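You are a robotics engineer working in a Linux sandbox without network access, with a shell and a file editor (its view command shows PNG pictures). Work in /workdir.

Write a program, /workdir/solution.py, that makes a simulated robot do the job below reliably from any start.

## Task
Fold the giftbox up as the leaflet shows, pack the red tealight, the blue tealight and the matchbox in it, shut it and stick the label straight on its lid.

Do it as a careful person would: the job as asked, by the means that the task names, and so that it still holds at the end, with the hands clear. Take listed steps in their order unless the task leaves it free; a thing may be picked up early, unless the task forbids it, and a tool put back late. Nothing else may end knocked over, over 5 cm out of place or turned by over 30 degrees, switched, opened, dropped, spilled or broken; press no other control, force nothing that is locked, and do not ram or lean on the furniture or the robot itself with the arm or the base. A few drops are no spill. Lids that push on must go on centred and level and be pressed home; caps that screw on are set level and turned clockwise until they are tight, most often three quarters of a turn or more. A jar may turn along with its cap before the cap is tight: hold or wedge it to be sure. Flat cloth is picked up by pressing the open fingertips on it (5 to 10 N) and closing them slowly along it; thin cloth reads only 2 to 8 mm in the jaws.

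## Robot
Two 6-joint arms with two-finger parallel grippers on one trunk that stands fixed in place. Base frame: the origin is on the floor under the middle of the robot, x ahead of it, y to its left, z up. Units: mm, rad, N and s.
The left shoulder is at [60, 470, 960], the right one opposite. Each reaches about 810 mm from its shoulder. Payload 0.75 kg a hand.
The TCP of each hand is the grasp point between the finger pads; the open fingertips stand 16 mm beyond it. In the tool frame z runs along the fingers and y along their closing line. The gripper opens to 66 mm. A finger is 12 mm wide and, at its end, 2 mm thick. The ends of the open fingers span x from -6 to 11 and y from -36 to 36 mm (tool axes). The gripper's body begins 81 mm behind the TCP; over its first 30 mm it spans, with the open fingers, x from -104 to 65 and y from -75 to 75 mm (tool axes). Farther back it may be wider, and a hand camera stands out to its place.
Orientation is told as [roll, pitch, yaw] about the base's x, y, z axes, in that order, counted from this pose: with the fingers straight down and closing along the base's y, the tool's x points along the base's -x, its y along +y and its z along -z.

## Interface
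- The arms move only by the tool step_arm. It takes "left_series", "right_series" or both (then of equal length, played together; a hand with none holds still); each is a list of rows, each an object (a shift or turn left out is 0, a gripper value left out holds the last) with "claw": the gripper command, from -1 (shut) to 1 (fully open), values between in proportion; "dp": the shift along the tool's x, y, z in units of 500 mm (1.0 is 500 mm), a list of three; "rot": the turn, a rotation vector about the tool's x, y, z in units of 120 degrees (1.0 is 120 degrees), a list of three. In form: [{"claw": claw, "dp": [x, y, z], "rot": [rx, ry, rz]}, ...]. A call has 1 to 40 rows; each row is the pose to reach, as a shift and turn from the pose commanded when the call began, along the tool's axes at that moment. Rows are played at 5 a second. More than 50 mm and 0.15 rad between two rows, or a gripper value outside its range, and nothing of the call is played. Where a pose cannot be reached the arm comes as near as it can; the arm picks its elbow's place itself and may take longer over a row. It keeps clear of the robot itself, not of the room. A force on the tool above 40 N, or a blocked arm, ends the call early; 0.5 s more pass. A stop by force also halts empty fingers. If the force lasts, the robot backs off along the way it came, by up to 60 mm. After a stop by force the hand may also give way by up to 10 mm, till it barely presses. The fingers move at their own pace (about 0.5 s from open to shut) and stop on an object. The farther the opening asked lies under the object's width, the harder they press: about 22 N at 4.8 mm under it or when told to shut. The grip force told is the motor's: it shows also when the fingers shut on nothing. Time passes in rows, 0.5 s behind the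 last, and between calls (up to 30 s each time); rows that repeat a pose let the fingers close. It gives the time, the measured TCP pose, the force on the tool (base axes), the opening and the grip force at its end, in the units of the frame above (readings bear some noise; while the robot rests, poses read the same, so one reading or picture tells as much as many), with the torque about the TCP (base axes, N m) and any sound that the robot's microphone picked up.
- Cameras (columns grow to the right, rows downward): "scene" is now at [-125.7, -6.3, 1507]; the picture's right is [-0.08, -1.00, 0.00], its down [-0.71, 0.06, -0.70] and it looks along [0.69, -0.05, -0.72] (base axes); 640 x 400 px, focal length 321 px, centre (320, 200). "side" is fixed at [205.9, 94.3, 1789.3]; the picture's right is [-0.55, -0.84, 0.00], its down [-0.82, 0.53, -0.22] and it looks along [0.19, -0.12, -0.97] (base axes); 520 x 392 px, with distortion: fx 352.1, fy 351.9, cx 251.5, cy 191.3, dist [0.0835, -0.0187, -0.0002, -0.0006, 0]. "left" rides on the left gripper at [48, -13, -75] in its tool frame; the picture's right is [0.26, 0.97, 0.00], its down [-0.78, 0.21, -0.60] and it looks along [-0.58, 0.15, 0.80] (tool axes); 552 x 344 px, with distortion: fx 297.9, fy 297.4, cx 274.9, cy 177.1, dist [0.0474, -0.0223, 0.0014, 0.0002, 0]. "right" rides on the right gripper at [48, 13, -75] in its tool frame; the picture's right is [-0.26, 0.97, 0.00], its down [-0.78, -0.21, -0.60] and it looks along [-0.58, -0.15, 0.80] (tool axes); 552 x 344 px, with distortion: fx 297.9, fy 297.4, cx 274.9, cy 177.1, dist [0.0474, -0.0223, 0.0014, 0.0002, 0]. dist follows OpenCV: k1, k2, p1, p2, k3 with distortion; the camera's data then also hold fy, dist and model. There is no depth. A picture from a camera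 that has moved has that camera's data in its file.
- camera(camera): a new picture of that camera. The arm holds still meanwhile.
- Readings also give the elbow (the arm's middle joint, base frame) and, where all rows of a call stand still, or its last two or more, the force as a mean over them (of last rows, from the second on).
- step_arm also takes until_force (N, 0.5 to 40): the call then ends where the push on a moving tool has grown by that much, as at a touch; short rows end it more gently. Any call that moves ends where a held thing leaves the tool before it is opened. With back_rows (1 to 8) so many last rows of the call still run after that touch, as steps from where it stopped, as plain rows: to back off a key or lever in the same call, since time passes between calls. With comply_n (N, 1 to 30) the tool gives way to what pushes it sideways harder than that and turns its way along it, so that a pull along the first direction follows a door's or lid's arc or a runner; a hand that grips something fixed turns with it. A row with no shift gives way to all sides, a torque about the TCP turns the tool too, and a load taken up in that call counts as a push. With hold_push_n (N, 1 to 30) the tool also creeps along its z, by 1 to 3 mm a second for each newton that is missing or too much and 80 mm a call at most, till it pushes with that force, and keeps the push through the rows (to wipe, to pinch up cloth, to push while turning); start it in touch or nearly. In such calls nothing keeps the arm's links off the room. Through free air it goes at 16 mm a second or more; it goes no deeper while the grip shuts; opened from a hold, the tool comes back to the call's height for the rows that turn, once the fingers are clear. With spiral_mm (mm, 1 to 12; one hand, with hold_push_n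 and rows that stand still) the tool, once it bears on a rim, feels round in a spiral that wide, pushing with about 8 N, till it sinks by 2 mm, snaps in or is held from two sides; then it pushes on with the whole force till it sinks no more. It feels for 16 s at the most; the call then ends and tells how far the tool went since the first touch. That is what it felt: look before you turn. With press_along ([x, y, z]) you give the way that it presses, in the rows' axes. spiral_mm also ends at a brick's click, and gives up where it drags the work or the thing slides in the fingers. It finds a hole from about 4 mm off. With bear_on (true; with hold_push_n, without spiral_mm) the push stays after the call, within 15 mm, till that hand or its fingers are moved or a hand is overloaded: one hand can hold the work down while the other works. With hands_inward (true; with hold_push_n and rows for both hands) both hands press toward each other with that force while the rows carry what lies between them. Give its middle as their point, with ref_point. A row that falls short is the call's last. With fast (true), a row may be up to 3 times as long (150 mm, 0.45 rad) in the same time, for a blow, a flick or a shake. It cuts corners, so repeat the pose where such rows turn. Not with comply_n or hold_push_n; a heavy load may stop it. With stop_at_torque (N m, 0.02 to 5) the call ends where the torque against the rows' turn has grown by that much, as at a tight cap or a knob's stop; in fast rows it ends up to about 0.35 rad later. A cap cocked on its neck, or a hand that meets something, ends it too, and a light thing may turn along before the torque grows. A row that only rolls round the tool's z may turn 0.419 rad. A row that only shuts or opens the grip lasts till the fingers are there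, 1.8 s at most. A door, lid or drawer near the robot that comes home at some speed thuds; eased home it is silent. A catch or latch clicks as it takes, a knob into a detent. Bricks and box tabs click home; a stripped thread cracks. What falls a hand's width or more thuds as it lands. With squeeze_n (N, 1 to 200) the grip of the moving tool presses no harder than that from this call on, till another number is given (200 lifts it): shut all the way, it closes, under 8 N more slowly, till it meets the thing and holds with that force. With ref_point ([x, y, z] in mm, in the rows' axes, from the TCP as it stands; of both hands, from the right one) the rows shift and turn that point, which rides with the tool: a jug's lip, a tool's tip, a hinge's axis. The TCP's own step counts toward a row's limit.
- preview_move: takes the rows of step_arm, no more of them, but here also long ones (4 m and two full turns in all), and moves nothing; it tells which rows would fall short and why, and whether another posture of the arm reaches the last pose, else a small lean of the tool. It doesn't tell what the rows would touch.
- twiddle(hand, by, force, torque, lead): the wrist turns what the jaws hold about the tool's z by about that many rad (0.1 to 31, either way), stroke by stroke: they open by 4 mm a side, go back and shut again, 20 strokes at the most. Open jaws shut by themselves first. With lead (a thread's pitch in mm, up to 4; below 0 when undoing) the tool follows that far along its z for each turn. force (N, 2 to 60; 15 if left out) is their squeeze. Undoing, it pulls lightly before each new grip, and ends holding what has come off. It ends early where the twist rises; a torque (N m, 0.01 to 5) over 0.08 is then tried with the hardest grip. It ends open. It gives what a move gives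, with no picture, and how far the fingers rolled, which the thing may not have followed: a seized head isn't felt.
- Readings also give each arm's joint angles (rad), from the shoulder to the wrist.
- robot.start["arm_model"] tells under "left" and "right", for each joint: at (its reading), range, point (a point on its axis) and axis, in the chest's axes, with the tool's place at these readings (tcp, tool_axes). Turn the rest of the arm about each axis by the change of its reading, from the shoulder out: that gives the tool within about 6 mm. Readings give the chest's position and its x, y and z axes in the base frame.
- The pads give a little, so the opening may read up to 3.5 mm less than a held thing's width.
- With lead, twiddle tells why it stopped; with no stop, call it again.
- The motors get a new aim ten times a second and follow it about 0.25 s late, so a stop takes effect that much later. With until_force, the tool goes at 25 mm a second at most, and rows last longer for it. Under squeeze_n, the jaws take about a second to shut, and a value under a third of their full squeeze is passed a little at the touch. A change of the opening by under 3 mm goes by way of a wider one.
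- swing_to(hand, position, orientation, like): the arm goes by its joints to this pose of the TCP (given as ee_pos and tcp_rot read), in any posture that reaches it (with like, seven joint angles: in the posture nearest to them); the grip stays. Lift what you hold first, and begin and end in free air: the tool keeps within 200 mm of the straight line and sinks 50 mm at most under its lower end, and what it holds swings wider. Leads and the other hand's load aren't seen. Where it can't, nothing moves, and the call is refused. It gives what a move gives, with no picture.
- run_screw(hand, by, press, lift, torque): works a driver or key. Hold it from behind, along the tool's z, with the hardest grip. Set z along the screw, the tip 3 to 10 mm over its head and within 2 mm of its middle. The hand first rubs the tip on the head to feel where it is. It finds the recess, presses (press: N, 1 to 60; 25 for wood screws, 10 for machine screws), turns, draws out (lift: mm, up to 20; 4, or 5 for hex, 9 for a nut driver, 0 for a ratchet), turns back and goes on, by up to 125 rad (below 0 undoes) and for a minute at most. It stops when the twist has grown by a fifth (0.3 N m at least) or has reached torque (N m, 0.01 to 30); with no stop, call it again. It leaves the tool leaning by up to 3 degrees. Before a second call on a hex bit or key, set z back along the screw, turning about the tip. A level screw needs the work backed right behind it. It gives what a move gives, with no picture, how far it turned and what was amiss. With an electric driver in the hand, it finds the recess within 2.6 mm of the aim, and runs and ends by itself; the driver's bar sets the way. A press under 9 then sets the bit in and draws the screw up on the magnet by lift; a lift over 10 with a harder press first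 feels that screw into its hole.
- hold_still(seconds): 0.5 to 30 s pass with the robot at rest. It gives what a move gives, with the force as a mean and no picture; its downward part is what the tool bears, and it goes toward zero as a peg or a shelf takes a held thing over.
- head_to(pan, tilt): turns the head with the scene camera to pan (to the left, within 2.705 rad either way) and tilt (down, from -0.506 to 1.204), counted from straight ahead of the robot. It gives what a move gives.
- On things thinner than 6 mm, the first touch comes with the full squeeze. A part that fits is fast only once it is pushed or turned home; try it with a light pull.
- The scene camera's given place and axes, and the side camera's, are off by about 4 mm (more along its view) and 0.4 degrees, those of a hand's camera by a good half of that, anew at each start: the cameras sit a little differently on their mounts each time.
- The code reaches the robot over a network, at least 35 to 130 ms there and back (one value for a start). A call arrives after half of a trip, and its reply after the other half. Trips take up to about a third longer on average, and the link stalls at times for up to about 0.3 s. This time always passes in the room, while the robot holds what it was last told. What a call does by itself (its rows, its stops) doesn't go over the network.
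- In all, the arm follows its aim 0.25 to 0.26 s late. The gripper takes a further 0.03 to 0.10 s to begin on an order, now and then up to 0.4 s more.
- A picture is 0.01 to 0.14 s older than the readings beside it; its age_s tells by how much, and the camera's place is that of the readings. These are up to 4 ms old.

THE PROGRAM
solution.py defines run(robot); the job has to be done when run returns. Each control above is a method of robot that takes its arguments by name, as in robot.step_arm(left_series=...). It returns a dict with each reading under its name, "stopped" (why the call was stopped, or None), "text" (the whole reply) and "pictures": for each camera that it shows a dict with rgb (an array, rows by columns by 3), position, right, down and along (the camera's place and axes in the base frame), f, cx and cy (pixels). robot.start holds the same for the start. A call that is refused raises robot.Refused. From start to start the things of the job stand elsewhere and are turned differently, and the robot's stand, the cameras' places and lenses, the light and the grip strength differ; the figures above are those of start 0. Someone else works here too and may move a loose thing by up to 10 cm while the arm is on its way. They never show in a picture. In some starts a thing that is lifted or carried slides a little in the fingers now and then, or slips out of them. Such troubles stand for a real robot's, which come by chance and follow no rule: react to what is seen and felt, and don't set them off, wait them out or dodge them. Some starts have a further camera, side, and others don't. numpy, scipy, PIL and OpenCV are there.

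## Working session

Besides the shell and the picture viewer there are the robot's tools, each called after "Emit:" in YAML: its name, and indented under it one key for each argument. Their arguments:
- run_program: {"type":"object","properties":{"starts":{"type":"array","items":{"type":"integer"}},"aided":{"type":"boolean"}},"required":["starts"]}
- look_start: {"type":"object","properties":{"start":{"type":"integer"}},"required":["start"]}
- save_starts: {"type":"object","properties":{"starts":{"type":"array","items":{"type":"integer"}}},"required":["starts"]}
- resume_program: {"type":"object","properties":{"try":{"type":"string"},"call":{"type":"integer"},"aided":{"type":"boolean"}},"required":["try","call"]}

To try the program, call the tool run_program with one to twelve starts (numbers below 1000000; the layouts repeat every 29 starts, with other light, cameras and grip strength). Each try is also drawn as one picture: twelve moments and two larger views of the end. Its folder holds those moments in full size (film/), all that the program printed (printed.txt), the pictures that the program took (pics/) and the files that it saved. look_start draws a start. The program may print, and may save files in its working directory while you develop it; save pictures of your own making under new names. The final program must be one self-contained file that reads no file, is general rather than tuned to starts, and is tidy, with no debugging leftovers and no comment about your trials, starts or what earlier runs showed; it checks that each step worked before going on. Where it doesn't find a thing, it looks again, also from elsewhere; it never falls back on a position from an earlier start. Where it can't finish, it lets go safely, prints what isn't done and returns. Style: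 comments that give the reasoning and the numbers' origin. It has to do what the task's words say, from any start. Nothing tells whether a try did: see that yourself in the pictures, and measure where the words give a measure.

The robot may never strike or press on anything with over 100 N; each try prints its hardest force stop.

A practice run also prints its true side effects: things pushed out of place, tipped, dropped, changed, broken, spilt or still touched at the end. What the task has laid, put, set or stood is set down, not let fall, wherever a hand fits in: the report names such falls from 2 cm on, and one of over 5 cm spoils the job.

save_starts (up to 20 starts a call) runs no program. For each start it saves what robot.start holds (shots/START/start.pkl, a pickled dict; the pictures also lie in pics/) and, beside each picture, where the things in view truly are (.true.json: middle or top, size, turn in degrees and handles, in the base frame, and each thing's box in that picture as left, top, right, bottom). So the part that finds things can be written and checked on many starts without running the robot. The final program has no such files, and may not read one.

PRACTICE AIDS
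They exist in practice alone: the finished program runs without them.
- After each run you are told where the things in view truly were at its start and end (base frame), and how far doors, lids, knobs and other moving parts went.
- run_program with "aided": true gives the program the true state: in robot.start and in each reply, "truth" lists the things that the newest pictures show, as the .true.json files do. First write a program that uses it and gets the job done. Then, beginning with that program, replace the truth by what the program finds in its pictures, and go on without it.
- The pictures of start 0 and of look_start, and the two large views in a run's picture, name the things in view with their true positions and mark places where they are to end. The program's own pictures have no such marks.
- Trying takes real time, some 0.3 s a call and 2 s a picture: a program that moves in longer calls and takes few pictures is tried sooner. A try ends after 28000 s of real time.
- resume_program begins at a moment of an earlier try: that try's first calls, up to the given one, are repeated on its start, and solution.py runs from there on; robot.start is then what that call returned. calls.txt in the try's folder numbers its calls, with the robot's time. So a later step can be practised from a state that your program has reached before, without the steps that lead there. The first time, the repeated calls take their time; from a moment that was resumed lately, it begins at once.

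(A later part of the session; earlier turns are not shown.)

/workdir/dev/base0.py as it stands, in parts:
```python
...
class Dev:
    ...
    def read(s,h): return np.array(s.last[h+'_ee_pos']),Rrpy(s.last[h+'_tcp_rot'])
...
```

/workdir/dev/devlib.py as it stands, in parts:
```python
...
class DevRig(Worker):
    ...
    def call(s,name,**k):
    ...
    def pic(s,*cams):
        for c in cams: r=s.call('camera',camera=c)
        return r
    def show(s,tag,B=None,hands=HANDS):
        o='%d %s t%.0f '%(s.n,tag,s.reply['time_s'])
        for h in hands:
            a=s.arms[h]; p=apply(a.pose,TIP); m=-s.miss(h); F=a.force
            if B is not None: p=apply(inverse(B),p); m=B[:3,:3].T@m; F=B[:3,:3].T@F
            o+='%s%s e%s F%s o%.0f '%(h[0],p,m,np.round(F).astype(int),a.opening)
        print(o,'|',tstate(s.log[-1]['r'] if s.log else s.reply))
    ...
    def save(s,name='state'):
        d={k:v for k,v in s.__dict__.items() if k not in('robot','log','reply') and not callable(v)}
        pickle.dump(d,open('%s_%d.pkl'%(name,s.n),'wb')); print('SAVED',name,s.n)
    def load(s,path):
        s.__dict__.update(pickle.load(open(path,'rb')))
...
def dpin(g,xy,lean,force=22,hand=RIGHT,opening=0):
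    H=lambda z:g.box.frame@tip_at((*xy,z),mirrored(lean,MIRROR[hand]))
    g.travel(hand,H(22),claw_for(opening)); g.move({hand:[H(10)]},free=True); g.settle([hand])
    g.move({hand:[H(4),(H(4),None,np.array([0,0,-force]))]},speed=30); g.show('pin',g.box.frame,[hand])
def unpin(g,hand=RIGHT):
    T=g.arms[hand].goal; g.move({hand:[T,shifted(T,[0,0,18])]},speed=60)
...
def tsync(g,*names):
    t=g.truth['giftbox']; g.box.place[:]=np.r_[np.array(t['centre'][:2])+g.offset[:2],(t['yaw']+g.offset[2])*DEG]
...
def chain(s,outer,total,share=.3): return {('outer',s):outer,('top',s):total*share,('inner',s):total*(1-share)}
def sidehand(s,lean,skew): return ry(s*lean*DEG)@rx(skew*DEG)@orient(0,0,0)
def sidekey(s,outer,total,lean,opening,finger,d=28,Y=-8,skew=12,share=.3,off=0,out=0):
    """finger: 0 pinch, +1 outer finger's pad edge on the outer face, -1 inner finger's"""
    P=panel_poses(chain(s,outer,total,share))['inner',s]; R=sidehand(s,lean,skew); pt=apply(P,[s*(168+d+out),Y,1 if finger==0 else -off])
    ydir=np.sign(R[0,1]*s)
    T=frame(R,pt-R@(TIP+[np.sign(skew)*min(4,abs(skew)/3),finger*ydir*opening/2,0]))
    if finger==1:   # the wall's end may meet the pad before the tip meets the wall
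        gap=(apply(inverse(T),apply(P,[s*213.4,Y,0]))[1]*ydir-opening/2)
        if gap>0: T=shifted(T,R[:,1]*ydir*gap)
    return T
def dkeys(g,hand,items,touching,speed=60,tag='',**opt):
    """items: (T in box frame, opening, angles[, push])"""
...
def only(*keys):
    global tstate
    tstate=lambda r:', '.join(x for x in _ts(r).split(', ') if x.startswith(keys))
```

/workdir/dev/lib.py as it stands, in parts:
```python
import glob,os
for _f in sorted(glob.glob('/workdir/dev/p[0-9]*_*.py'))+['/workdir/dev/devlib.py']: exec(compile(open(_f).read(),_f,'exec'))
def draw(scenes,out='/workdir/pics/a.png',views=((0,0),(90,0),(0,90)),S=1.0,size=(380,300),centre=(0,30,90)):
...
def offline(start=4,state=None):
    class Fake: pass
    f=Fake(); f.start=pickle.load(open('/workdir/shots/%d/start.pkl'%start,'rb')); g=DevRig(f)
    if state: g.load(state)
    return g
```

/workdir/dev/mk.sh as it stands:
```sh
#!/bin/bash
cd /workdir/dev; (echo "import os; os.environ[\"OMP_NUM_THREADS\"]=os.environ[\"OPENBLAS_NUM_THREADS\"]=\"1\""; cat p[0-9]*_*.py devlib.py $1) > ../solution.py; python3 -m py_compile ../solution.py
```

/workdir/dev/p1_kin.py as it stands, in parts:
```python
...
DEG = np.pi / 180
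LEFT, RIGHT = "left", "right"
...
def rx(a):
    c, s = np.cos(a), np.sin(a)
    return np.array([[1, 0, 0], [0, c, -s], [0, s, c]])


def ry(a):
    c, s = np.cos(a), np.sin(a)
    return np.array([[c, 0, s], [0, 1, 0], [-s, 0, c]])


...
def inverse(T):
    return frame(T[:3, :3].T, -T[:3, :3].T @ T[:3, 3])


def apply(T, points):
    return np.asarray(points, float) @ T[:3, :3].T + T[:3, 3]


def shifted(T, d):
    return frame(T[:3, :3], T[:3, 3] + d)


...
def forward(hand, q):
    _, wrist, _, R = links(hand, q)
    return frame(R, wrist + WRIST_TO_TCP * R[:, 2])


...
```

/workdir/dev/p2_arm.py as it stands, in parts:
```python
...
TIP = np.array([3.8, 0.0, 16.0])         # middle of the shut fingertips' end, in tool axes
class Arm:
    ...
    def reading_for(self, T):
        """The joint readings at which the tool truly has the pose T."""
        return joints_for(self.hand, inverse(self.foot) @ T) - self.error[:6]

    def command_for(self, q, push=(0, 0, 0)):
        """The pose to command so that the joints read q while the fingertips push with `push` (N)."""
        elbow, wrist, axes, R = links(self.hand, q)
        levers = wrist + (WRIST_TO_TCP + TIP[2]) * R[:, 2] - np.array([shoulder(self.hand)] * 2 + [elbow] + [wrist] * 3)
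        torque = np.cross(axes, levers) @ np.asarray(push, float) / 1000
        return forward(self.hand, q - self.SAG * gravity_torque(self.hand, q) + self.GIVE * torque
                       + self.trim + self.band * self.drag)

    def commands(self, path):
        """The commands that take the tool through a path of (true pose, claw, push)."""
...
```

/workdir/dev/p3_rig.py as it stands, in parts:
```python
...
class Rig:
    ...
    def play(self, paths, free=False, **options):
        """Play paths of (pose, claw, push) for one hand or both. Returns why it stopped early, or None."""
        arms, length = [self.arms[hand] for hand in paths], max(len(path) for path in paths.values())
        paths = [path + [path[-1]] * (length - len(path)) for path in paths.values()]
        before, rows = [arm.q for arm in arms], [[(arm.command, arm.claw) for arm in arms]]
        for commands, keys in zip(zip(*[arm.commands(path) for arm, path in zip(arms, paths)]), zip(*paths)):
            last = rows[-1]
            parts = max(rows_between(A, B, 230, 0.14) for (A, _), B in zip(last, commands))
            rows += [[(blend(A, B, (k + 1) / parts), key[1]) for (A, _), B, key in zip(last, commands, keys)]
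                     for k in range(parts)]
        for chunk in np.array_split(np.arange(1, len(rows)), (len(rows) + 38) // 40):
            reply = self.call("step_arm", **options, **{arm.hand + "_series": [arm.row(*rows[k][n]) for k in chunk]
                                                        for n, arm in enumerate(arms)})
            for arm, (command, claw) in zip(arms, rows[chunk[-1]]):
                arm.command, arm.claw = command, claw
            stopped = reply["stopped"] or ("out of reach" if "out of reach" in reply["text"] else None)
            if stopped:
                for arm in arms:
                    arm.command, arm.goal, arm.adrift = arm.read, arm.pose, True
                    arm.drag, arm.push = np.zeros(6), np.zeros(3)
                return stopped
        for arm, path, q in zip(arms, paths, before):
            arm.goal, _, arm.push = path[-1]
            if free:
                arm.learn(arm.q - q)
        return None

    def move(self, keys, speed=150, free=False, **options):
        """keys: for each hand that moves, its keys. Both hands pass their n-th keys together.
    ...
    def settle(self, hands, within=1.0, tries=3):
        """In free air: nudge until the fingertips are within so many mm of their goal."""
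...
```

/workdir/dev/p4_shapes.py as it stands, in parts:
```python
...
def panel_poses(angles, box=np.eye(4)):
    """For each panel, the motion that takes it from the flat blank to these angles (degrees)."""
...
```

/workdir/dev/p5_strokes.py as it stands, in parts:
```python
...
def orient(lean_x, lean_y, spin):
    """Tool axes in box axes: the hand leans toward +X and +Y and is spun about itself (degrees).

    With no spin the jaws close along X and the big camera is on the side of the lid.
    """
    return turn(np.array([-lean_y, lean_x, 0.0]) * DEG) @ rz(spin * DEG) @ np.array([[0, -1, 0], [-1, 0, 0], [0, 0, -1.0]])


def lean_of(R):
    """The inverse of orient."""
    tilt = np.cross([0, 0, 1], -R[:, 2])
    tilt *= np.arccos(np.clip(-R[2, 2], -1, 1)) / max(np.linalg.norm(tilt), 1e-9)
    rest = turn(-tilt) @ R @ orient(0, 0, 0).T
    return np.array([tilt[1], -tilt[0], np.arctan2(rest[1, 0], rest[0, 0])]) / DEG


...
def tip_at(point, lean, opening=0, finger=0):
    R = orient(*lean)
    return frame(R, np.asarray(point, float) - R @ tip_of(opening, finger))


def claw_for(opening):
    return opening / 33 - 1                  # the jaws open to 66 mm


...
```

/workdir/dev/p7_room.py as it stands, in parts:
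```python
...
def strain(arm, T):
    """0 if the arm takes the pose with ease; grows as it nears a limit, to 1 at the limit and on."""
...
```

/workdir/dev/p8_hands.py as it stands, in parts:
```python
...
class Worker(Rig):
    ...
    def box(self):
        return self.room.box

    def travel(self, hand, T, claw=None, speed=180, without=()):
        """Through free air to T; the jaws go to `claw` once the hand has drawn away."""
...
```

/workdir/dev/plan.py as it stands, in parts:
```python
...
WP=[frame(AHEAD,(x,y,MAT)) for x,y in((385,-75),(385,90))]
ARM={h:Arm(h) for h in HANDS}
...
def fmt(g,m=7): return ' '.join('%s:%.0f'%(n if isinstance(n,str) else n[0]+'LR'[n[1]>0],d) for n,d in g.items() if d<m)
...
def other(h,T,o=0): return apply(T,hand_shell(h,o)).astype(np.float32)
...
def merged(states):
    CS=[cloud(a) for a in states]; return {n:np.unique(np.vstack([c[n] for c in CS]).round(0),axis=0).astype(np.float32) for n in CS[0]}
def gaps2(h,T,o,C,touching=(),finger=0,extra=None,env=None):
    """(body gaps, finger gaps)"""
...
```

```bash
cd /workdir/dev; cat > e27.py <<'E'
def run(robot):
    g=DevRig(robot); g.load('/workdir/runs/035_start13/state_158.pkl'); tsync(g); B=g.box.frame
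    F=lambda x,y,z:B[:3,:3]@np.array([x,y,z],float)
    g.box['back']=76; g.box['front']=78; g.box['inner',-1]=40; g.box['front ear',-1]=93; g.box['back ear',-1]=88
    only('box','Lin','Lout','Lwall','Lfear','Lbear','f ','b ')
    s=-1; hand=LEFT; side=[(n,s) for n in('outer','top','inner')]
    unpin(g); dpin(g,(80,8),(0,-20,180),24); g.save()
    K=lambda outer,total,lean,o,f,**k:(sidekey(s,outer,total,lean,o,f,**k),o,chain(s,outer,total,k.get('share',.3)))
    g.travel(hand,B@K(0,42,35,30,1,out=30,share=.05,skew=0,Y=0,off=4)[0],claw_for(30)); g.settle([hand])
    dkeys(g,hand,[K(0,42,30,30,1,share=.05,skew=0,Y=0,off=4),K(0,42,28,30,1,share=.05,skew=0,Y=0),K(4,62,22,30,1,share=.1,skew=3,Y=0)],side,tag='under')
    for o,l,k in((20,20,8),(40,16,18),(60,14,25),(75,12,27),(91,12,27)):
        dkeys(g,hand,[K(o,66,l,30,1,share=.15,skew=k,Y=0)],side,tag='raise %d'%o)
    dkeys(g,hand,[K(91,85,12,30,1,skew=27,Y=0)],side,tag='over')
    g.pic('scene'); g.save()
    dkeys(g,hand,[K(91,85,12,o,1,skew=27,Y=0) for o in (22,14,6,0,0)]+[K(91,85,-3,0,-1,skew=27,Y=0)],side,tag='swap')
    def C(t,extra=1.5):
        share=np.interp(t,[85,180],[.3,.5]); x=s*apply(panel_poses(chain(s,90,t,share))['inner',s],[s*196,0,0])[0]
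        return K(90,t,0,max(117+extra-x,0),-1,share=share,skew=np.interp(t,[85,110,140,180],[27,30,33,35]),Y=np.interp(t,[110,180],[0,-6]))
    dkeys(g,hand,[K(91,85,-3,o,-1,skew=27,Y=0) for o in (8,16,24,32,38)],side,tag='spread')
    for rng in((95,105,115),(125,135,145),(155,165),(172,180)):
        dkeys(g,hand,[C(t) for t in rng],side,speed=30,tag='down %d'%rng[-1])
    T=g.arms[hand].goal
    g.move({hand:[(shifted(T,F(s*3,0,0)),-1)]*4}); g.show('squeeze',B,[hand]); g.pic('scene',hand); g.save()
    g.move({hand:[(T,claw_for(30))]*4}); g.show('open',B,[hand])
    g.move({hand:[shifted(T,F(0,-10,60))]}); g.show('up',B,[hand]); g.pic('scene',hand); g.save()
E
./mk.sh e27.py
```

```text
(no output)
```

Emit:
resume_program:
  try: "035_start13"
  call: 158
  aided: true

```text
start 13: the program ran to its end; ended at 380 s after 30 calls; force stops 0; side effects: giftbox is still touched; picture: runs/037_start13/film.png
truly, at the start (base frame, mm): giftbox middle [386.0, -19.0, 749.0], turned -90.0 degrees; red tealight middle [321.0, 325.0, 759.0], turned -3.0 degrees; giftbox inside top [390.0, -19.0, 750.0], turned -90.0 degrees; blue tealight middle [585.0, 296.0, 759.0], turned 100.0 degrees; matchbox middle [468.0, 309.0, 756.0], turned -104.0 degrees; label middle [441.0, -324.0, 823.0], turned -90.0 degrees; giftbox front wall middle [317.0, -19.0, 749.0], turned to 0.0 degrees (shut 90.0, open 0.0); giftbox right front ear middle [319.0, -152.0, 749.0], turned to -0.0 degrees (shut 90.0, open 0.0); giftbox right outer wall middle [387.0, -159.0, 749.0], turned to 0.0 degrees (shut 90.0, open 0.0); giftbox left inner wall middle [386.0, 171.0, 749.0], turned to -0.0 degrees (shut 90.0, open 0.0); giftbox right wall top middle [387.0,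 -185.0, 749.0], turned to -0.0 degrees (shut 90.0, open 0.0); giftbox left wall top middle [386.0, 146.0, 749.0], turned to -0.0 degrees (shut 90.0, open 0.0); giftbox right inner wall middle [387.0, -210.0, 749.0], turned to -0.0 degrees (shut 90.0, open 0.0); giftbox left outer wall middle [386.0, 120.0, 749.0], turned to 0.0 degrees (shut 90.0, open 0.0); giftbox back wall middle [456.0, -19.0, 749.0], turned to -0.0 degrees (shut 90.0, open 0.0); giftbox right back ear middle [454.0, -152.0, 749.0], turned to 0.0 degrees (shut 90.0, open 0.0)
truly, at the end (base frame, mm): giftbox middle [395.0, 40.0, 749.0], turned -91.0 degrees; red tealight middle [322.0, 325.0, 759.0], turned -3.0 degrees; giftbox inside top [399.0, 40.0, 750.0], turned -91.0 degrees; blue tealight middle [586.0, 296.0, 759.0], turned 100.0 degrees; matchbox middle [469.0, 309.0, 756.0], turned -104.0 degrees; label middle [442.0, -324.0, 823.0], turned -90.0 degrees; giftbox right outer wall middle [394.0, -99.0, 749.0], turned to 0.8 degrees (shut 90.0, open 0.0); green project board middle [452.0, -19.0, 744.0], turned -90.0 degrees; giftbox right front ear middle [342.0, -92.0, 770.0], turned to -0.8 degrees (shut 90.0, open 0.0); giftbox left front ear middle [364.0, 155.0, 775.0], turned to 87.0 degrees (shut 90.0, open 0.0); giftbox right back ear middle [447.0, -93.0, 769.0], turned to -1.1 degrees (shut 90.0, open 0.0); giftbox right wall top middle [394.0, -125.0, 750.0], turned to -0.7 degrees (shut 90.0, open 0.0); giftbox left inner wall middle [397.0, 214.0, 788.0], turned to 44.2 degrees (shut 90.0, open 0.0); giftbox left back ear middle [431.0, 154.0, 776.0], turned to 88.2 degrees (shut 90.0, open 0.0); giftbox left lid wing middle [472.0, 164.0, 838.0], turned to 2.6 degrees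 (shut 90.0, open 0.0); giftbox left outer wall middle [397.0, 178.0, 757.0], turned to 20.7 degrees (shut 90.0, open 0.0)
truly, parts that move: giftbox front wall turns from 90 (shut) to 0 (open) degrees: 0 at the start, 0 to 76.4 on the way, 76.4 at the end; giftbox right front ear turns from 90 (shut) to 0 (open) degrees: -0 at the start, -0.8 to -0 on the way, -0.8 at the end; giftbox right outer wall turns from 90 (shut) to 0 (open) degrees: 0 at the start, 0 to 0.8 on the way, 0.8 at the end; giftbox left inner wall turns from 90 (shut) to 0 (open) degrees: -0 at the start, -0 to 82.7 on the way, 44.2 at the end; giftbox right wall top turns from 90 (shut) to 0 (open) degrees: -0 at the start, -0.8 to -0 on the way, -0.7 at the end; giftbox left wall top turns from 90 (shut) to 0 (open) degrees: -0 at the start, -0.4 to 10.4 on the way, -0.4 at the end; giftbox right inner wall turns from 90 (shut) to 0 (open) degrees: -0 at the start, -0 to 0.8 on the way, 0.7 at the end; giftbox left outer wall turns from 90 (shut) to 0 (open) degrees: 0 at the start, 0 to 52.5 on the way, 20.7 at the end
  53.1] e[-3.1  1.2  0.2] F[ 2  5 -4] o30  | Lbear 88, Lfear 93, Lin 61, Lout 17, Lwall top 6.4, box [395  40 749] -91 t0
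170 raise 40 t362 l[-136.8    4.3   68.2] e[-2.4  0.5  0.7] F[ 2  5 -2] o30  | Lbear 88, Lfear 93, Lin 68, Lout 32, Lwall top 8.1, box [395  40 749] -91 t0
171 raise 60 t364 l[-113.8    5.1   74.6] e[-2.4  1.5 -0.3] F[-4 -3  2] o30  | Lbear 88, Lfear 93, Lin 81, Lout 40, Lwall top 10, box [395  40 749] -91 t0
172 raise 75 t365 l[-95.8   4.8  75.7] e[-2.6  1.2  1. ] F[-4 -2  2] o30  | Lbear 88, Lfear 93, Lin 83, Lout 52, Lwall top 10, box [395  40 749] -91 t0
173 raise 91 t366 l[-76.1   3.2  70.2] e[-1.6 -0.3  0.6] F[-3 -2  1] o30  | Lbear 88, Lfear 93, b 71, box [395  40 749] -91 t0, f 76
174 over t366 l[-71.    3.5  61.5] e[-0.2 -0.   1.2] F[-3 -2  2] o30  | Lbear 88, Lfear 93, Lout 21, box [395  40 749] -91 t0, f 76
SAVED state 175
176 swap t369 l[-86.    6.5  58.6] e[-1.   2.9  1.4] F[-4 -2  1] o0  | Lbear 88, Lfear 93, Lout 21, box [395  40 749] -91 t0, f 76
177 spread t371 l[-103.7    6.5   60.8] e[0.2 2.9 2.6] F[ 5  3 -2] o38  | Lbear 88, Lfear 93, Lin 44, Lout 21, Lwall top -0.4, box [395  40 749] -91 t0
178 down 115 t372 l[-101.7    2.7   42.9] e[ 0.9 -0.3  0.1] F[-1 -2  1] o32  | Lbear 88, Lfear 93, Lin 44, Lout 21, Lwall top -0.4, box [395  40 749] -91 t0
      close {('front ear', -1): (8, 2), ('back ear', -1): (6, 2)}
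179 down 145 t374 l[-106.8    2.5   30.8] e[-0.2  2.1  0.6] F[0 1 2] o24  | Lbear 88, Lfear 93, Lin 44, Lout 21, Lwall top -0.4, box [395  40 749] -91 t0
      close {('front ear', -1): (7, 2), ('back ear', -1): (4, 1)}
180 down 165 t375 l[-110.1    1.3   26.2] e[0.6 2.7 1.7] F[1 0 2] o15  | Lbear 88, Lfear 93, Lin 44, Lout 21, Lwall top -0.4, box [395  40 749] -91 t0
      close {('front ear', -1): (6, 0), ('back ear', -1): (5, 1)}
181 down 180 t376 l[-115.7   -1.7   21.9] e[-1.4  1.  -0.4] F[1 1 1] o8  | Lbear 88, Lfear 93, Lin 44, Lout 21, Lwall top -0.4, box [395  40 749] -91 t0
      close {('front ear', -1): (0, 1), ('back ear', -1): (5, 0)}
182 squeeze t377 l[-117.2   -2.2   21.9] e[ 0.1  0.5 -0.4] F[4 4 0] o1  | Lbear 88, Lfear 87, Lin 44, Lout 21, Lwall top -0.4, box [395  40 749] -91 t0
SAVED state 184
185 open t379 l[-114.9   -2.4   22.8] e[-0.7  0.4  0.5] F[-3 -2  1] o30  | Lbear 88, Lfear 87, Lin 44, Lout 21, Lwall top -0.4, box [395  40 749] -91 t0
186 up t380 l[-116.3  -10.2   82.6] e[-2.1  2.5  0.3] F[ 3  2 -3] o30  | Lbear 88, Lfear 87, Lin 44, Lout 21, box [395  40 749] -91 t0
SAVED state 188
```

```bash
cd /workdir/dev; ls ../runs/037_start13/*.pkl; head -8 ../runs/037_start13/printed.txt; grep -n "" ../runs/037_start13/calls.txt | sed -n 158,172p
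cat > t.py <<'E'
from plan import *
import sys
s=1
base={'front':84,'back':82,('front ear',1):86,('back ear',1):86}
ex=other(LEFT,tip_at((-85,8,4),(0,-20,-180)))
def K(outer,total,lean,o,f,**k): return (sidekey(s,outer,total,lean,o,f,**k),o,chain(s,outer,total,k.get('share',.3)))
def rep(L):
  for T,o,a in L:
    print(np.round(list(a.values())),np.round(lean_of(T[:3,:3])),'%.0f'%o,[round(float(strain(ARM[RIGHT],W@T)),1) for W in WP],[np.round(ARM[RIGHT].reading_for(W@T)[3:]/DEG) for W in WP],fmt(gaps2(RIGHT,T,o,merged([{**base,**a},{**base,**a,'back':88}]),[(n,1) for n in('outer','top','inner')],0,ex),18))
L=[K(o,90-l-o,l,0,0,share=.1,skew=k,Y=0,d=26) for o,l,k in((0,28,0),(20,18,5),(40,6,14),(60,-6,22),(75,-14,27),(90,-20,30))]
L+=[K(o,t,l,38,-1,share=.1,skew=k,Y=0) for o,t,l,k in((52,20,28,10),(70,35,18,20),(85,55,8,27),(91,85,0,28))]
rep(L)
E
python3 t.py
```

```text
../runs/037_start13/state_165.pkl
../runs/037_start13/state_175.pkl
../runs/037_start13/state_184.pkl
../runs/037_start13/state_188.pkl
../runs/037_start13/view_175.pkl
../runs/037_start13/view_183.pkl
../runs/037_start13/view_184.pkl
../runs/037_start13/view_187.pkl
../runs/037_start13/view_188.pkl
165 pin t350 r[80.3  9.2  5.1] e[0.3 1.2 1.1] F[ 5 -4 22] o0  | Lfear 93, Lin 40, b 71, box [395  39 749] -91 t0, f 76
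SAVED state 165
168 under t360 l[-169.    2.   36.] e[-2.3  1.   0.3] F[-1  0 -2] o30  | Lbear 88, Lfear 93, Lin 55, Lout 5.0, Lwall top 4.2, box [395  40 749] -91 t0
169 raise 20 t361 l[-156.6    3.8   53.1] e[-3.1  1.2  0.2] F[ 2  5 -4] o30  | Lbear 88, Lfear 93, Lin 61, Lout 17, Lwall top 6.4, box [395  40 749] -91 t0
170 raise 40 t362 l[-136.8    4.3   68.2] e[-2.4  0.5  0.7] F[ 2  5 -2] o30  | Lbear 88, Lfear 93, Lin 68, Lout 32, Lwall top 8.1, box [395  40 749] -91 t0
171 raise 60 t364 l[-113.8    5.1   74.6] e[-2.4  1.5 -0.3] F[-4 -3  2] o30  | Lbear 88, Lfear 93, Lin 81, Lout 40, Lwall top 10, box [395  40 749] -91 t0
172 raise 75 t365 l[-95.8   4.8  75.7] e[-2.6  1.2  1. ] F[-4 -2  2] o30  | Lbear 88, Lfear 93, Lin 83, Lout 52, Lwall top 10, box [395  40 749] -91 t0
173 raise 91 t366 l[-76.1   3.2  70.2] e[-1.6 -0.3  0.6] F[-3 -2  1] o30  | Lbear 88, Lfear 93, b 71, box [395  40 749] -91 t0, f 76
158:158 338.3 s camera
159:159 339.5 s step_arm
160:160 345.7 s step_arm
161:161 346.5 s step_arm
162:162 347.5 s step_arm
163:163 348.5 s step_arm
164:164 349.5 s step_arm
165:165 350.5 s step_arm
166:166 357.2 s step_arm
167:167 358.2 s step_arm
168:168 360.0 s step_arm
169:169 361.0 s step_arm
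170:170 362.4 s step_arm
171:171 363.6 s step_arm
172:172 364.6 s step_arm
[ 0.  6. 56.] [28. -0.  0.] 0 [0.0, 0.0] [array([ 50.,  36., -22.]), array([41., 33.,  8.])] env:5
[20.  5. 47.] [18. -5. -1.] 0 [0.0, 0.0] [array([28., 31.,  5.]), array([15., 36., 36.])] 
[40.  4. 40.] [  6. -14.  -1.] 0 [0.0, 0.0] [array([-8., 30., 44.]), array([-11.,  46.,  61.])] 
[60.  4. 32.] [ -6. -22.   1.] 0 [0.0, 0.0] [array([-32.,  41.,  70.]), array([-25.,  61.,  71.])] 
[75.  3. 26.] [-13. -27.   3.] 0 [0.0, 0.0] [array([-40.,  50.,  77.]), array([-32.,  71.,  72.])] 
[90.  2. 18.] [-18. -31.   5.] 0 [0.0, 0.0] [array([-44.,  57.,  79.]), array([-36.,  81.,  69.])] other:16
[52.  2. 18.] [ 28. -10.  -2.] 38 [0.0, 0.0] [array([ 54.,  27., -22.]), array([32., 23., 20.])] 
[70.  4. 32.] [ 17. -20.  -3.] 38 [0.6, 0.0] [array([ 8., 15., 32.]), array([-13.,  28.,  67.])] 
[85.  6. 50.] [  7. -27.  -2.] 38 [0.0, 0.0] [array([-39.,  23.,  83.]), array([-30.,  41.,  83.])] 
[91.  8. 76.] [ -0. -28.   0.] 38 [0.0, 0.0] [array([-43.,  32.,  87.]), array([-32.,  52.,  81.])] 
```

```bash
cd /workdir/dev; cat > e28.py <<'E'
def run(robot):
    g=DevRig(robot); g.load('/workdir/runs/037_start13/state_165.pkl'); tsync(g); B=g.box.frame
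    F=lambda x,y,z:B[:3,:3]@np.array([x,y,z],float)
    only('box','Lin','Lout','Lwall','Lfear','Lbear','f ','b ')
    s=-1; hand=LEFT; side=[(n,s) for n in('outer','top','inner')]
    K=lambda outer,total,lean,o,f,**k:(sidekey(s,outer,total,lean,o,f,**k),o,chain(s,outer,total,k.get('share',.3)))
    g.travel(hand,B@K(0,42,30,30,1,out=30,share=.05,skew=0,Y=0,off=4)[0],claw_for(30)); g.settle([hand])
    dkeys(g,hand,[K(0,42,28,30,1,share=.05,skew=0,Y=0,off=4,d=26),K(0,60,28,30,1,share=.05,skew=0,Y=0,d=26)]+[K(0,62,28,o,1,share=.05,skew=0,Y=0,d=26) for o in(22,14,8,3.5,3.5)],side,tag='cage')
    for o,l,k in((20,18,5),(40,7,14),(60,-3,22),(75,-9,26),(90,-14,29)):
        dkeys(g,hand,[K(o,98-l-o,l,3.5,1,share=.15,skew=k,Y=0,d=26)],side,tag='raise %d'%o)
    g.pic('scene'); g.call('hold_still',seconds=8)
    dkeys(g,hand,[K(o,98-l-o,l,3.5,1,share=.1,skew=k,Y=0,d=26) for o,l,k in((75,-3,24),(60,8,18))],side,tag='back')
    dkeys(g,hand,[K(55,25,14,20,0,share=.1,skew=14,Y=0,d=26),K(55,25,14,20,0,share=.1,skew=14,Y=0,d=26,out=35)],side,tag='off'); g.save()
    T=K(55,25,20,38,-1,share=.1,skew=10,Y=0,off=12)[0]
    g.move({hand:[(B@shifted(T,[0,0,35]),claw_for(38)),B@T]},free=True); g.settle([hand])
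    for o,t,l,k in((55,25,20,10),(70,38,12,18),(85,55,5,26),(91,85,0,28)):
        dkeys(g,hand,[K(o,t,l,38,-1,share=.1,skew=k,Y=0)],side,tag='push %d'%t)
    g.save()
    def C(t,extra=1.5):
        share=np.interp(t,[85,140,180],[.1,.15,.5]); x=s*apply(panel_poses(chain(s,90,t,share))['inner',s],[s*196,0,0])[0]
        return K(90,t,0,max(117+extra-x,0),-1,share=share,skew=np.interp(t,[85,110,140,180],[28,30,33,35]),Y=np.interp(t,[110,180],[0,-6]))
    for rng in((95,105,115),(125,135),(143,150),(157,165),(172,180)):
        dkeys(g,hand,[C(t) for t in rng],side,speed=30,tag='down %d'%rng[-1])
    T=g.arms[hand].goal
    g.move({hand:[(shifted(T,F(s*3,0,0)),-1)]*4}); g.show('squeeze',B,[hand]); g.pic('scene',hand); g.save()
    g.move({hand:[(T,claw_for(30))]*4}); g.show('open',B,[hand])
    g.move({hand:[shifted(T,F(0,-10,60))]}); g.show('up',B,[hand]); g.pic('scene',hand); g.save()
E
./mk.sh e28.py
```

```text
(no output)
```

Emit:
resume_program:
  try: "037_start13"
  call: 165
  aided: true

```text
start 13: the program ran to its end; ended at 402 s after 33 calls; force stops 0; side effects: giftbox is still touched; picture: runs/038_start13/film.png
truly, at the start (base frame, mm): giftbox middle [386.0, -19.0, 749.0], turned -90.0 degrees; red tealight middle [321.0, 325.0, 759.0], turned -3.0 degrees; giftbox inside top [390.0, -19.0, 750.0], turned -90.0 degrees; blue tealight middle [585.0, 296.0, 759.0], turned 100.0 degrees; matchbox middle [468.0, 309.0, 756.0], turned -104.0 degrees; label middle [441.0, -324.0, 823.0], turned -90.0 degrees; giftbox front wall middle [317.0, -19.0, 749.0], turned to 0.0 degrees (shut 90.0, open 0.0); giftbox right front ear middle [319.0, -152.0, 749.0], turned to -0.0 degrees (shut 90.0, open 0.0); giftbox right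 outer wall middle [387.0, -159.0, 749.0], turned to 0.0 degrees (shut 90.0, open 0.0); giftbox left inner wall middle [386.0, 171.0, 749.0], turned to -0.0 degrees (shut 90.0, open 0.0); giftbox right wall top middle [387.0, -185.0, 749.0], turned to -0.0 degrees (shut 90.0, open 0.0); giftbox left wall top middle [386.0, 146.0, 749.0], turned to -0.0 degrees (shut 90.0, open 0.0); giftbox right inner wall middle [387.0, -210.0, 749.0], turned to -0.0 degrees (shut 90.0, open 0.0); giftbox left outer wall middle [386.0, 120.0, 749.0], turned to 0.0 degrees (shut 90.0, open 0.0); giftbox back wall middle [456.0, -19.0, 749.0], turned to -0.0 degrees (shut 90.0, open 0.0); giftbox right back ear middle [454.0, -152.0, 749.0], turned to 0.0 degrees (shut 90.0, open 0.0)
truly, at the end (base frame, mm): giftbox middle [397.0, 41.0, 749.0], turned -91.0 degrees; red tealight middle [322.0, 325.0, 759.0], turned -3.0 degrees; giftbox inside top [401.0, 40.0, 750.0], turned -91.0 degrees; blue tealight middle [586.0, 296.0, 759.0], turned 100.0 degrees; matchbox middle [469.0, 309.0, 756.0], turned -104.0 degrees; label middle [442.0, -324.0, 823.0], turned -90.0 degrees; giftbox left inner wall middle [399.0, 167.0, 804.0], turned to 72.6 degrees (shut 90.0, open 0.0); giftbox right outer wall middle [395.0, -99.0, 749.0], turned to 0.7 degrees (shut 90.0, open 0.0); green project board middle [452.0, -19.0, 744.0], turned -90.0 degrees; giftbox right front ear middle [343.0, -92.0, 770.0], turned to -0.8 degrees (shut 90.0, open 0.0); giftbox right back ear middle [448.0, -93.0, 769.0], turned to -1.1 degrees (shut 90.0, open 0.0); giftbox left wall top middle [399.0, 186.0, 789.0], turned to 21.1 degrees (shut 90.0, open 0.0); giftbox left front ear middle [366.0, 155.0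, 775.0], turned to 87.1 degrees (shut 90.0, open 0.0); giftbox right wall top middle [394.0, -125.0, 750.0], turned to -0.7 degrees (shut 90.0, open 0.0); giftbox left outer wall middle [399.0, 171.0, 768.0], turned to 52.3 degrees (shut 90.0, open 0.0); giftbox left back ear middle [433.0, 155.0, 776.0], turned to 86.2 degrees (shut 90.0, open 0.0)
truly, parts that move: giftbox front wall turns from 90 (shut) to 0 (open) degrees: 0 at the start, 0 to 76.4 on the way, 76.4 at the end; giftbox right front ear turns from 90 (shut) to 0 (open) degrees: -0 at the start, -0.8 to -0 on the way, -0.8 at the end; giftbox right outer wall turns from 90 (shut) to 0 (open) degrees: 0 at the start, 0 to 0.8 on the way, 0.7 at the end; giftbox left inner wall turns from 90 (shut) to 0 (open) degrees: -0 at the start, -0 to 132.5 on the way, 72.6 at the end; giftbox right wall top turns from 90 (shut) to 0 (open) degrees: -0 at the start, -0.8 to -0 on the way, -0.7 at the end; giftbox left wall top turns from 90 (shut) to 0 (open) degrees: -0 at the start, -1.2 to 47.2 on the way, 21.1 at the end; giftbox right inner wall turns from 90 (shut) to 0 (open) degrees: -0 at the start, -0 to 0.8 on the way, 0.7 at the end; giftbox left outer wall turns from 90 (shut) to 0 (open) degrees: 0 at the start, 0 to 93 on the way, 52.3 at the end
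in 28, Lout 62, Lwall top -1.2, box [396  40 749] -91 t0
178 off t382 l[-157.2    2.1  106.8] e[-0.7 -1.8  2.1] F[ 0  0 -4] o20  | Lin 34, Lwall top -0.5, b 71, box [396  40 749] -91 t0, f 76
SAVED state 178
183 push 25 t387 l[-169.6    3.7   64.2] e[-0.   0.4 -1. ] F[-3 -3  1] o37  | Lbear 88, Lin 41, Lout 52, Lwall top 1.2, box [396  40 749] -91 t0
184 push 38 t388 l[-144.1    3.3   73.2] e[ 0.5 -0.5 -1. ] F[-3 -3  1] o37  | Lbear 88, Lfear 93, Lin 45, Lout 70, Lwall top 2.1, box [396  40 749] -91 t0
185 push 55 t389 l[-118.4    3.8   70.7] e[-0.   0.3 -1. ] F[-4 -3  1] o37  | Lbear 89, Lfear 93, Lin 51, Lout 89, Lwall top 3.5, box [396  40 749] -91 t0
186 push 85 t390 l[-104.5    5.5   59.1] e[1.  2.  1.3] F[-4 -3  2] o37  | Lbear 98, Lfear 102, Lin 72, Lout 93, Lwall top 9, box [396  40 749] -91 t0
SAVED state 186
187 down 115 t392 l[-102.8    4.9   45.7] e[1.  1.9 1.7] F[0 1 2] o29  | Lbear 95, Lfear 96, Lin 98, Lout 92, Lwall top 10, box [396  40 749] -91 t0
      close {('front ear', -1): (9, 2), ('back ear', -1): (7, 2)}
188 down 135 t394 l[-105.7    2.4   36.5] e[0.5 1.2 0.8] F[-2 -1  2] o25  | Lbear 93, Lfear 95, Lin 121, Lout 91, Lwall top 9, box [396  40 749] -91 t0
      close {('front ear', -1): (7, 1), ('back ear', -1): (5, 1)}
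189 down 150 t395 l[-109.5    2.2   30.9] e[-1.2  2.3  0.4] F[0 2 4] o18  | Lbear 90, Lfear 90, Lin 132, Lout 90, Lwall top 15, box [396  40 749] -91 t0
      close {('front ear', -1): (7, 1), ('back ear', -1): (5, 1)}
   STOP 190 stopped in row 2 (left hand): the held thing left the tool; the commanded pose is now the measured one
190 down 165 t397 l[-111.2    1.3   28.5] e[0. 0. 0.] F[ 1  1 -1] o15  | Lbear 90, Lfear 90, Lin 125, Lout 90, Lwall top 34, box [396  41 749] -91 t0
      close {('front ear', -1): (6, 1), ('back ear', -1): (5, 0)}
191 down 180 t398 l[-113.7    1.9   28. ] e[0.5 4.6 5.7] F[1 0 4] o9  | Lbear 90, Lfear 90, Lin 128, Lout 90, Lwall top 42, box [397  40 749] -91 t0
      close {('front ear', -1): (0, 1), ('back ear', -1): (5, 0)}
192 squeeze t399 l[-114.5    1.9   27.7] e[2.7 4.6 5.4] F[2 3 2] o8  | Lbear 90, Lfear 90, Lin 126, Lout 90, Lwall top 47, box [397  40 749] -91 t0
SAVED state 194
195 open t401 l[-113.4    0.2   27.4] e[0.9 2.9 5.1] F[0 0 1] o31  | Lbear 89, Lfear 89, Lin 116, Lout 89, Lwall top 33, box [397  40 749] -91 t0
196 up t402 l[-113.1   -9.    91.3] e[1.1 3.7 9. ] F[ 1  1 -3] o31  | Lbear 86, Lfear 87, Lin 73, Lout 52, Lwall top 21, box [397  41 749] -91 t0
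SAVED state 198
```

```bash
cd /workdir; cut -c1-190 runs/038_start13/printed.txt | head -24
```

```text
169 cage t362 l[-178.9   -0.4   25.2] e[ 0.7 -0.4  0.7] F[ 0 -1  2] o3  | Lbear 88, Lfear 93, Lin 54, Lout 4.2, Lwall top 4.7, box [395  40 749] -91 t0
170 raise 20 t364 l[-168.9    0.2   45.6] e[-0.5 -1.5 -0.1] F[-1  1 -4] o3  | Lbear 88, Lfear 93, Lin 50, Lout 24, Lwall top 4.7, box [395  40 749] -91 t0
171 raise 40 t365 l[-156.5    2.    62.1] e[-2.2 -1.9  0. ] F[-1  0 -4] o3  | Lbear 88, Lfear 93, Lin 44, Lout 41, Lwall top 3.4, box [395  40 749] -91 t0
172 raise 60 t367 l[-137.7    3.6   74.3] e[-2.  -0.1  0.9] F[-3 -3  0] o3  | Lbear 88, Lfear 93, Lin 38, Lout 60, Lwall top 2.2, box [395  40 749] -91 t0
173 raise 75 t368 l[-122.3    4.4   78.5] e[-1.9  0.9  0.6] F[-4 -3  0] o4  | Lbear 88, Lfear 93, Lin 32, Lout 74, Lwall top 0.7, box [395  40 749] -91 t0
174 raise 90 t369 l[-108.7    4.7   79.9] e[-4.   1.2  0.9] F[-5 -2  0] o4  | Lbear 88, Lfear 93, Lin 25, Lout 87, Lwall top -0.7, box [395  40 749] -91 t0
177 back t380 l[-142.9    3.5   75.5] e[-1.7 -0.3  1.9] F[ 3  4 -3] o3  | Lbear 88, Lfear 93, Lin 28, Lout 62, Lwall top -1.2, box [396  40 749] -91 t0
178 off t382 l[-157.2    2.1  106.8] e[-0.7 -1.8  2.1] F[ 0  0 -4] o20  | Lin 34, Lwall top -0.5, b 71, box [396  40 749] -91 t0, f 76
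SAVED state 178
183 push 25 t387 l[-169.6    3.7   64.2] e[-0.   0.4 -1. ] F[-3 -3  1] o37  | Lbear 88, Lin 41, Lout 52, Lwall top 1.2, box [396  40 749] -91 t0
184 push 38 t388 l[-144.1    3.3   73.2] e[ 0.5 -0.5 -1. ] F[-3 -3  1] o37  | Lbear 88, Lfear 93, Lin 45, Lout 70, Lwall top 2.1, box [396  40 749] -91 t0
185 push 55 t389 l[-118.4    3.8   70.7] e[-0.   0.3 -1. ] F[-4 -3  1] o37  | Lbear 89, Lfear 93, Lin 51, Lout 89, Lwall top 3.5, box [396  40 749] -91 t0
186 push 85 t390 l[-104.5    5.5   59.1] e[1.  2.  1.3] F[-4 -3  2] o37  | Lbear 98, Lfear 102, Lin 72, Lout 93, Lwall top 9, box [396  40 749] -91 t0
SAVED state 186
187 down 115 t392 l[-102.8    4.9   45.7] e[1.  1.9 1.7] F[0 1 2] o29  | Lbear 95, Lfear 96, Lin 98, Lout 92, Lwall top 10, box [396  40 749] -91 t0
      close {('front ear', -1): (9, 2), ('back ear', -1): (7, 2)}
188 down 135 t394 l[-105.7    2.4   36.5] e[0.5 1.2 0.8] F[-2 -1  2] o25  | Lbear 93, Lfear 95, Lin 121, Lout 91, Lwall top 9, box [396  40 749] -91 t0
      close {('front ear', -1): (7, 1), ('back ear', -1): (5, 1)}
189 down 150 t395 l[-109.5    2.2   30.9] e[-1.2  2.3  0.4] F[0 2 4] o18  | Lbear 90, Lfear 90, Lin 132, Lout 90, Lwall top 15, box [396  40 749] -91 t0
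      close {('front ear', -1): (7, 1), ('back ear', -1): (5, 1)}
   STOP 190 stopped in row 2 (left hand): the held thing left the tool; the commanded pose is now the measured one
190 down 165 t397 l[-111.2    1.3   28.5] e[0. 0. 0.] F[ 1  1 -1] o15  | Lbear 90, Lfear 90, Lin 125, Lout 90, Lwall top 34, box [396  41 749] -91 t0
      close {('front ear', -1): (6, 1), ('back ear', -1): (5, 0)}
191 down 180 t398 l[-113.7    1.9   28. ] e[0.5 4.6 5.7] F[1 0 4] o9  | Lbear 90, Lfear 90, Lin 128, Lout 90, Lwall top 42, box [397  40 749] -91 t0
```

```bash
cd /workdir/dev; cat > t.py <<'E'
from lib import *
g=offline(13,'/workdir/runs/038_start13/state_186.pkl'); B=g.box.frame; s=-1; a=g.arms[LEFT]
K=lambda outer,total,lean,o,f,**k:(sidekey(s,outer,total,lean,o,f,**k),o,chain(s,outer,total,k.get('share',.3)))
def C(t,extra=1.5):
    share=np.interp(t,[85,140,180],[.1,.15,.5]); x=s*apply(panel_poses(chain(s,90,t,share))['inner',s],[s*196,0,0])[0]
    return K(90,t,0,max(117+extra-x,0),-1,share=share,skew=np.interp(t,[85,110,140,180],[28,30,33,35]),Y=np.interp(t,[110,180],[0,-6]))
ts=(95,105,115,125,135,143,150,157,165,172,180)
path=[(B@C(t)[0],0,np.zeros(3)) for t in ts]
cm=a.commands(path)
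for t,c,p in zip(ts,cm,path):
    q=a.reading_for(p[0]); print(t,B[:3,:3].T@(apply(c,TIP)-apply(forward(LEFT,q),TIP)),apply(inverse(B)@p[0],TIP))
a.drag[:]=0; print(B[:3,:3].T@(apply(a.command_for(q),TIP)-apply(forward(LEFT,q),TIP)),a.trim/DEG,a.band/DEG)
E
python3 t.py; sed -n 186,200p ../runs/038_start13/calls.txt; grep -rn "STOP" ../runs/0*/printed.txt | cut -c1-170 | tail
```

```text
95 [3.8 0.9 4.2] [-102.8    3.5   53.4]
105 [3.8 0.8 4.1] [-103.1    3.5   48.6]
115 [3.8 0.8 4. ] [-103.7    3.    43.9]
125 [3.8 0.7 3.9] [-104.8    2.1   39.6]
135 [3.8 0.7 3.8] [-106.2    1.2   35.8]
143 [3.8 0.6 3.7] [-107.4    0.5   33. ]
150 [3.8 0.6 3.7] [-108.4   -0.1   30.5]
157 [3.8 0.6 3.6] [-109.5   -0.7   28.3]
165 [3.7 0.6 3.6] [-111.    -1.4   25.9]
172 [3.7 0.5 3.5] [-112.4   -2.    24.1]
180 [3.7 0.5 3.4] [-114.2   -2.7   22.3]
[ 5.7  4.3 10.3] [ 0.  -0.1 -0.2  0.1  0.1  0.1] [0.2 0.7 0.4 0.2 0.2 0.2]
186 390.4 s step_arm
187 392.1 s step_arm
188 393.6 s step_arm
189 395.1 s step_arm
190 396.8 s step_arm
191 397.8 s step_arm
192 399.2 s step_arm
193 399.2 s camera
194 399.3 s camera
195 400.7 s step_arm
196 401.9 s step_arm
197 401.9 s camera
198 402.0 s camera
../runs/006_start4/printed.txt:28:STOP stopped in row 3 (right hand): the force on the tool passed its limit at 43 N (the readings are from after the stop); the commanded
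../runs/006_start4/printed.txt:38:STOP stopped in row 14 (right hand): the force on the tool changed by as much as was asked; the commanded pose now lies on the row's lin
../runs/008_start4/printed.txt:3:   STOP 6 stopped in row 3 (right hand): the force on the tool passed its limit at 41 N (the readings are from after the
../runs/008_start4/printed.txt:7:   STOP 11 stopped in row 1 (right hand): the force on the tool passed its limit at 54 N (the readings are from after the
../runs/008_start4/printed.txt:9:   STOP 12 stopped in row 6 (right hand): the force on the tool passed its limit at 48 N (the readings are from after the
../runs/008_start4/printed.txt:11:   STOP 13 stopped in row 6 (right hand): the force on the tool passed its limit at 47 N (the readings are from after the
../runs/008_start4/printed.txt:13:   STOP 16 stopped in row 5 (right hand): the force on the tool passed its limit at 48 N (the readings are from after the
../runs/038_start13/printed.txt:21:   STOP 190 stopped in row 2 (left hand): the held thing left the tool; the commanded pose is now the measured one
```

```bash
cd /workdir/dev; python3 - <<'E'
import re
s=open('devlib.py').read()
s=s.replace("def sidehand(s,lean,skew): return ry(s*lean*DEG)@rx(skew*DEG)@orient(0,0,0)","def sidehand(s,lean,skew,spin=0): return ry(s*lean*DEG)@rx(skew*DEG)@orient(0,0,s*spin)")
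s=s.replace("share=.3,off=0,out=0):","share=.3,off=0,out=0,spin=0):").replace("R=sidehand(s,lean,skew);","R=sidehand(s,lean,skew,spin);")
s=s.replace("TIP+[np.sign(skew)*min(4,abs(skew)/3),","TIP+[np.sign(skew)*min(4,abs(skew)/3)*np.cos(spin*DEG),")
open('devlib.py','w').write(s)
s=open('p3_rig.py').read()
s=s.replace("""                    arm.command, arm.goal, arm.adrift = arm.read, arm.pose, True
                    arm.drag, arm.push = np.zeros(6), np.zeros(3)
""","""                    # The command now lies somewhere in the friction band round the place reached.
                    arm.drag, arm.push = np.zeros(6), np.zeros(3)
                    arm.command, arm.goal, arm.adrift = arm.command_for(arm.q), arm.pose, True
""")
open('p3_rig.py','w').write(s)
E
cat > t.py <<'E'
from plan import *
import sys
s=1
base={'front':84,'back':82,('front ear',1):86,('back ear',1):86}
ex=other(LEFT,tip_at((-85,8,4),(0,-20,-180)))
def K(outer,total,lean,o,f,**k): return (sidekey(s,outer,total,lean,o,f,**k),o,chain(s,outer,total,k.get('share',.3)))
def rep(L):
  for T,o,a in L:
    print(np.round(list(a.values())),np.round(lean_of(T[:3,:3])),'%.0f'%o,[round(float(strain(ARM[RIGHT],W@T)),1) for W in WP],[np.round(ARM[RIGHT].reading_for(W@T)[3:]/DEG) for W in WP],fmt(gaps2(RIGHT,T,o,merged([{**base,**a},{**base,**a,'back':88}]),[(n,1) for n in('outer','top','inner')],0,ex),22))
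L=[K(o,t,l,38,-1,share=.1,skew=k,Y=0,spin=sp) for o,t,l,k,sp in((52,30,18,10,165),(70,38,12,13,170),(85,55,5,16,180),(91,85,0,18,180))]
L+=[K(90,t,0,o,-1,share=sh,skew=18,Y=0,spin=180,d=d) for t,o,sh,d in((130,25,.1,28),(150,18,.1,28),(180,6,.5,28),(180,6,.5,40))]
rep(L)
E
python3 t.py
```

```text
[52.  3. 27.] [ 18. -10. 163.] 38 [0.0, 0.0] [array([  25.,   26., -155.]), array([   7.,   32., -120.])] 
[70.  4. 34.] [ 12. -13. 169.] 38 [0.0, 0.0] [array([   3.,   28., -134.]), array([  -5.,   41., -111.])] 
[85.  6. 50.] [  5. -16. 179.] 38 [0.0, 0.0] [array([ -14.,   33., -124.]), array([ -14.,   51., -114.])] tuck:21
[91.  8. 76.] [ -0. -18. 180.] 38 [0.0, 0.0] [array([ -23.,   37., -115.]), array([ -19.,   57., -111.])] tuck:10
[ 90.  13. 117.] [ -0. -18. 180.] 25 [0.0, 0.0] [array([ -24.,   34., -112.]), array([ -19.,   55., -110.])] lid:11 tuck:12 front earR:12 back earR:9 wingR:10
[ 90.  15. 135.] [ -0. -18. 180.] 18 [0.0, 0.0] [array([ -25.,   32., -112.]), array([ -19.,   54., -109.])] lid:10 tuck:14 front earR:10 back earR:9 wingR:10
[90. 90. 90.] [ -0. -18. 180.] 6 [0.0, 0.0] [array([ -26.,   31., -111.]), array([ -20.,   52., -109.])] lid:10 tuck:17 front earR:8 back earR:7 wingR:10
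[90. 90. 90.] [ -0. -18. 180.] 6 [0.0, 0.0] [array([ -28.,   29., -109.]), array([ -20.,   51., -108.])] floor:13 front:17 lid:10 tuck:20 front earR:7 back earR:7 wingR:10
```

```bash
cd /workdir/dev; cat > e29.py <<'E'
def run(robot):
    g=DevRig(robot); g.load('/workdir/runs/038_start13/state_178.pkl'); tsync(g); B=g.box.frame
    F=lambda x,y,z:B[:3,:3]@np.array([x,y,z],float)
    only('box','Lin','Lout','Lwall','Lfear','Lbear','f ','b ')
    s=-1; hand=LEFT; side=[(n,s) for n in('outer','top','inner','front ear','back ear')]
    K=lambda outer,total,lean,o,f,**k:(sidekey(s,outer,total,lean,o,f,**k),o,chain(s,outer,total,k.get('share',.3)))
    g.box['outer',s]=48; g.box['inner',s]=34
    T=K(48,34,18,38,-1,share=.1,skew=10,Y=0,off=14,spin=165)[0]
    g.travel(hand,B@shifted(T,[0,0,25]),claw_for(38)); g.move({hand:[B@T]},free=True); g.settle([hand])
    dkeys(g,hand,[K(o,t,l,38,-1,share=.1,skew=k,Y=0,spin=sp) for o,t,l,k,sp in((52,36,18,10,165),(70,42,12,14,170),(85,55,5,18,180),(90,85,0,22,180))],side,tag='push')
    g.save()
    def C(t,o,d=28):
        share=np.interp(t,[85,145,180],[.1,.1,.5])
        return K(90,t,0,o,-1,share=share,skew=22,Y=0,spin=180,d=d)
    dkeys(g,hand,[C(100,34),C(115,31),C(130,26),C(145,20)],side,speed=30,tag='down')
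    g.save()
    for t,o,d in((155,15,29),(165,10,31),(175,6,34),(180,5,38),(180,5,41)):
        dkeys(g,hand,[C(t,o,d)],side,speed=15,tag='down %d %d'%(t,d))
    T=g.arms[hand].goal
    g.move({hand:[(T,-1)]*4}); g.show('squeeze',B,[hand]); g.pic('scene',hand); g.save()
    g.move({hand:[(T,claw_for(20))]*4}); g.show('open',B,[hand])
    g.move({hand:[shifted(T,F(0,-25,70))]}); g.show('up',B,[hand]); g.pic('scene',hand); g.save()
E
./mk.sh e29.py
```

```text
(no output)
```

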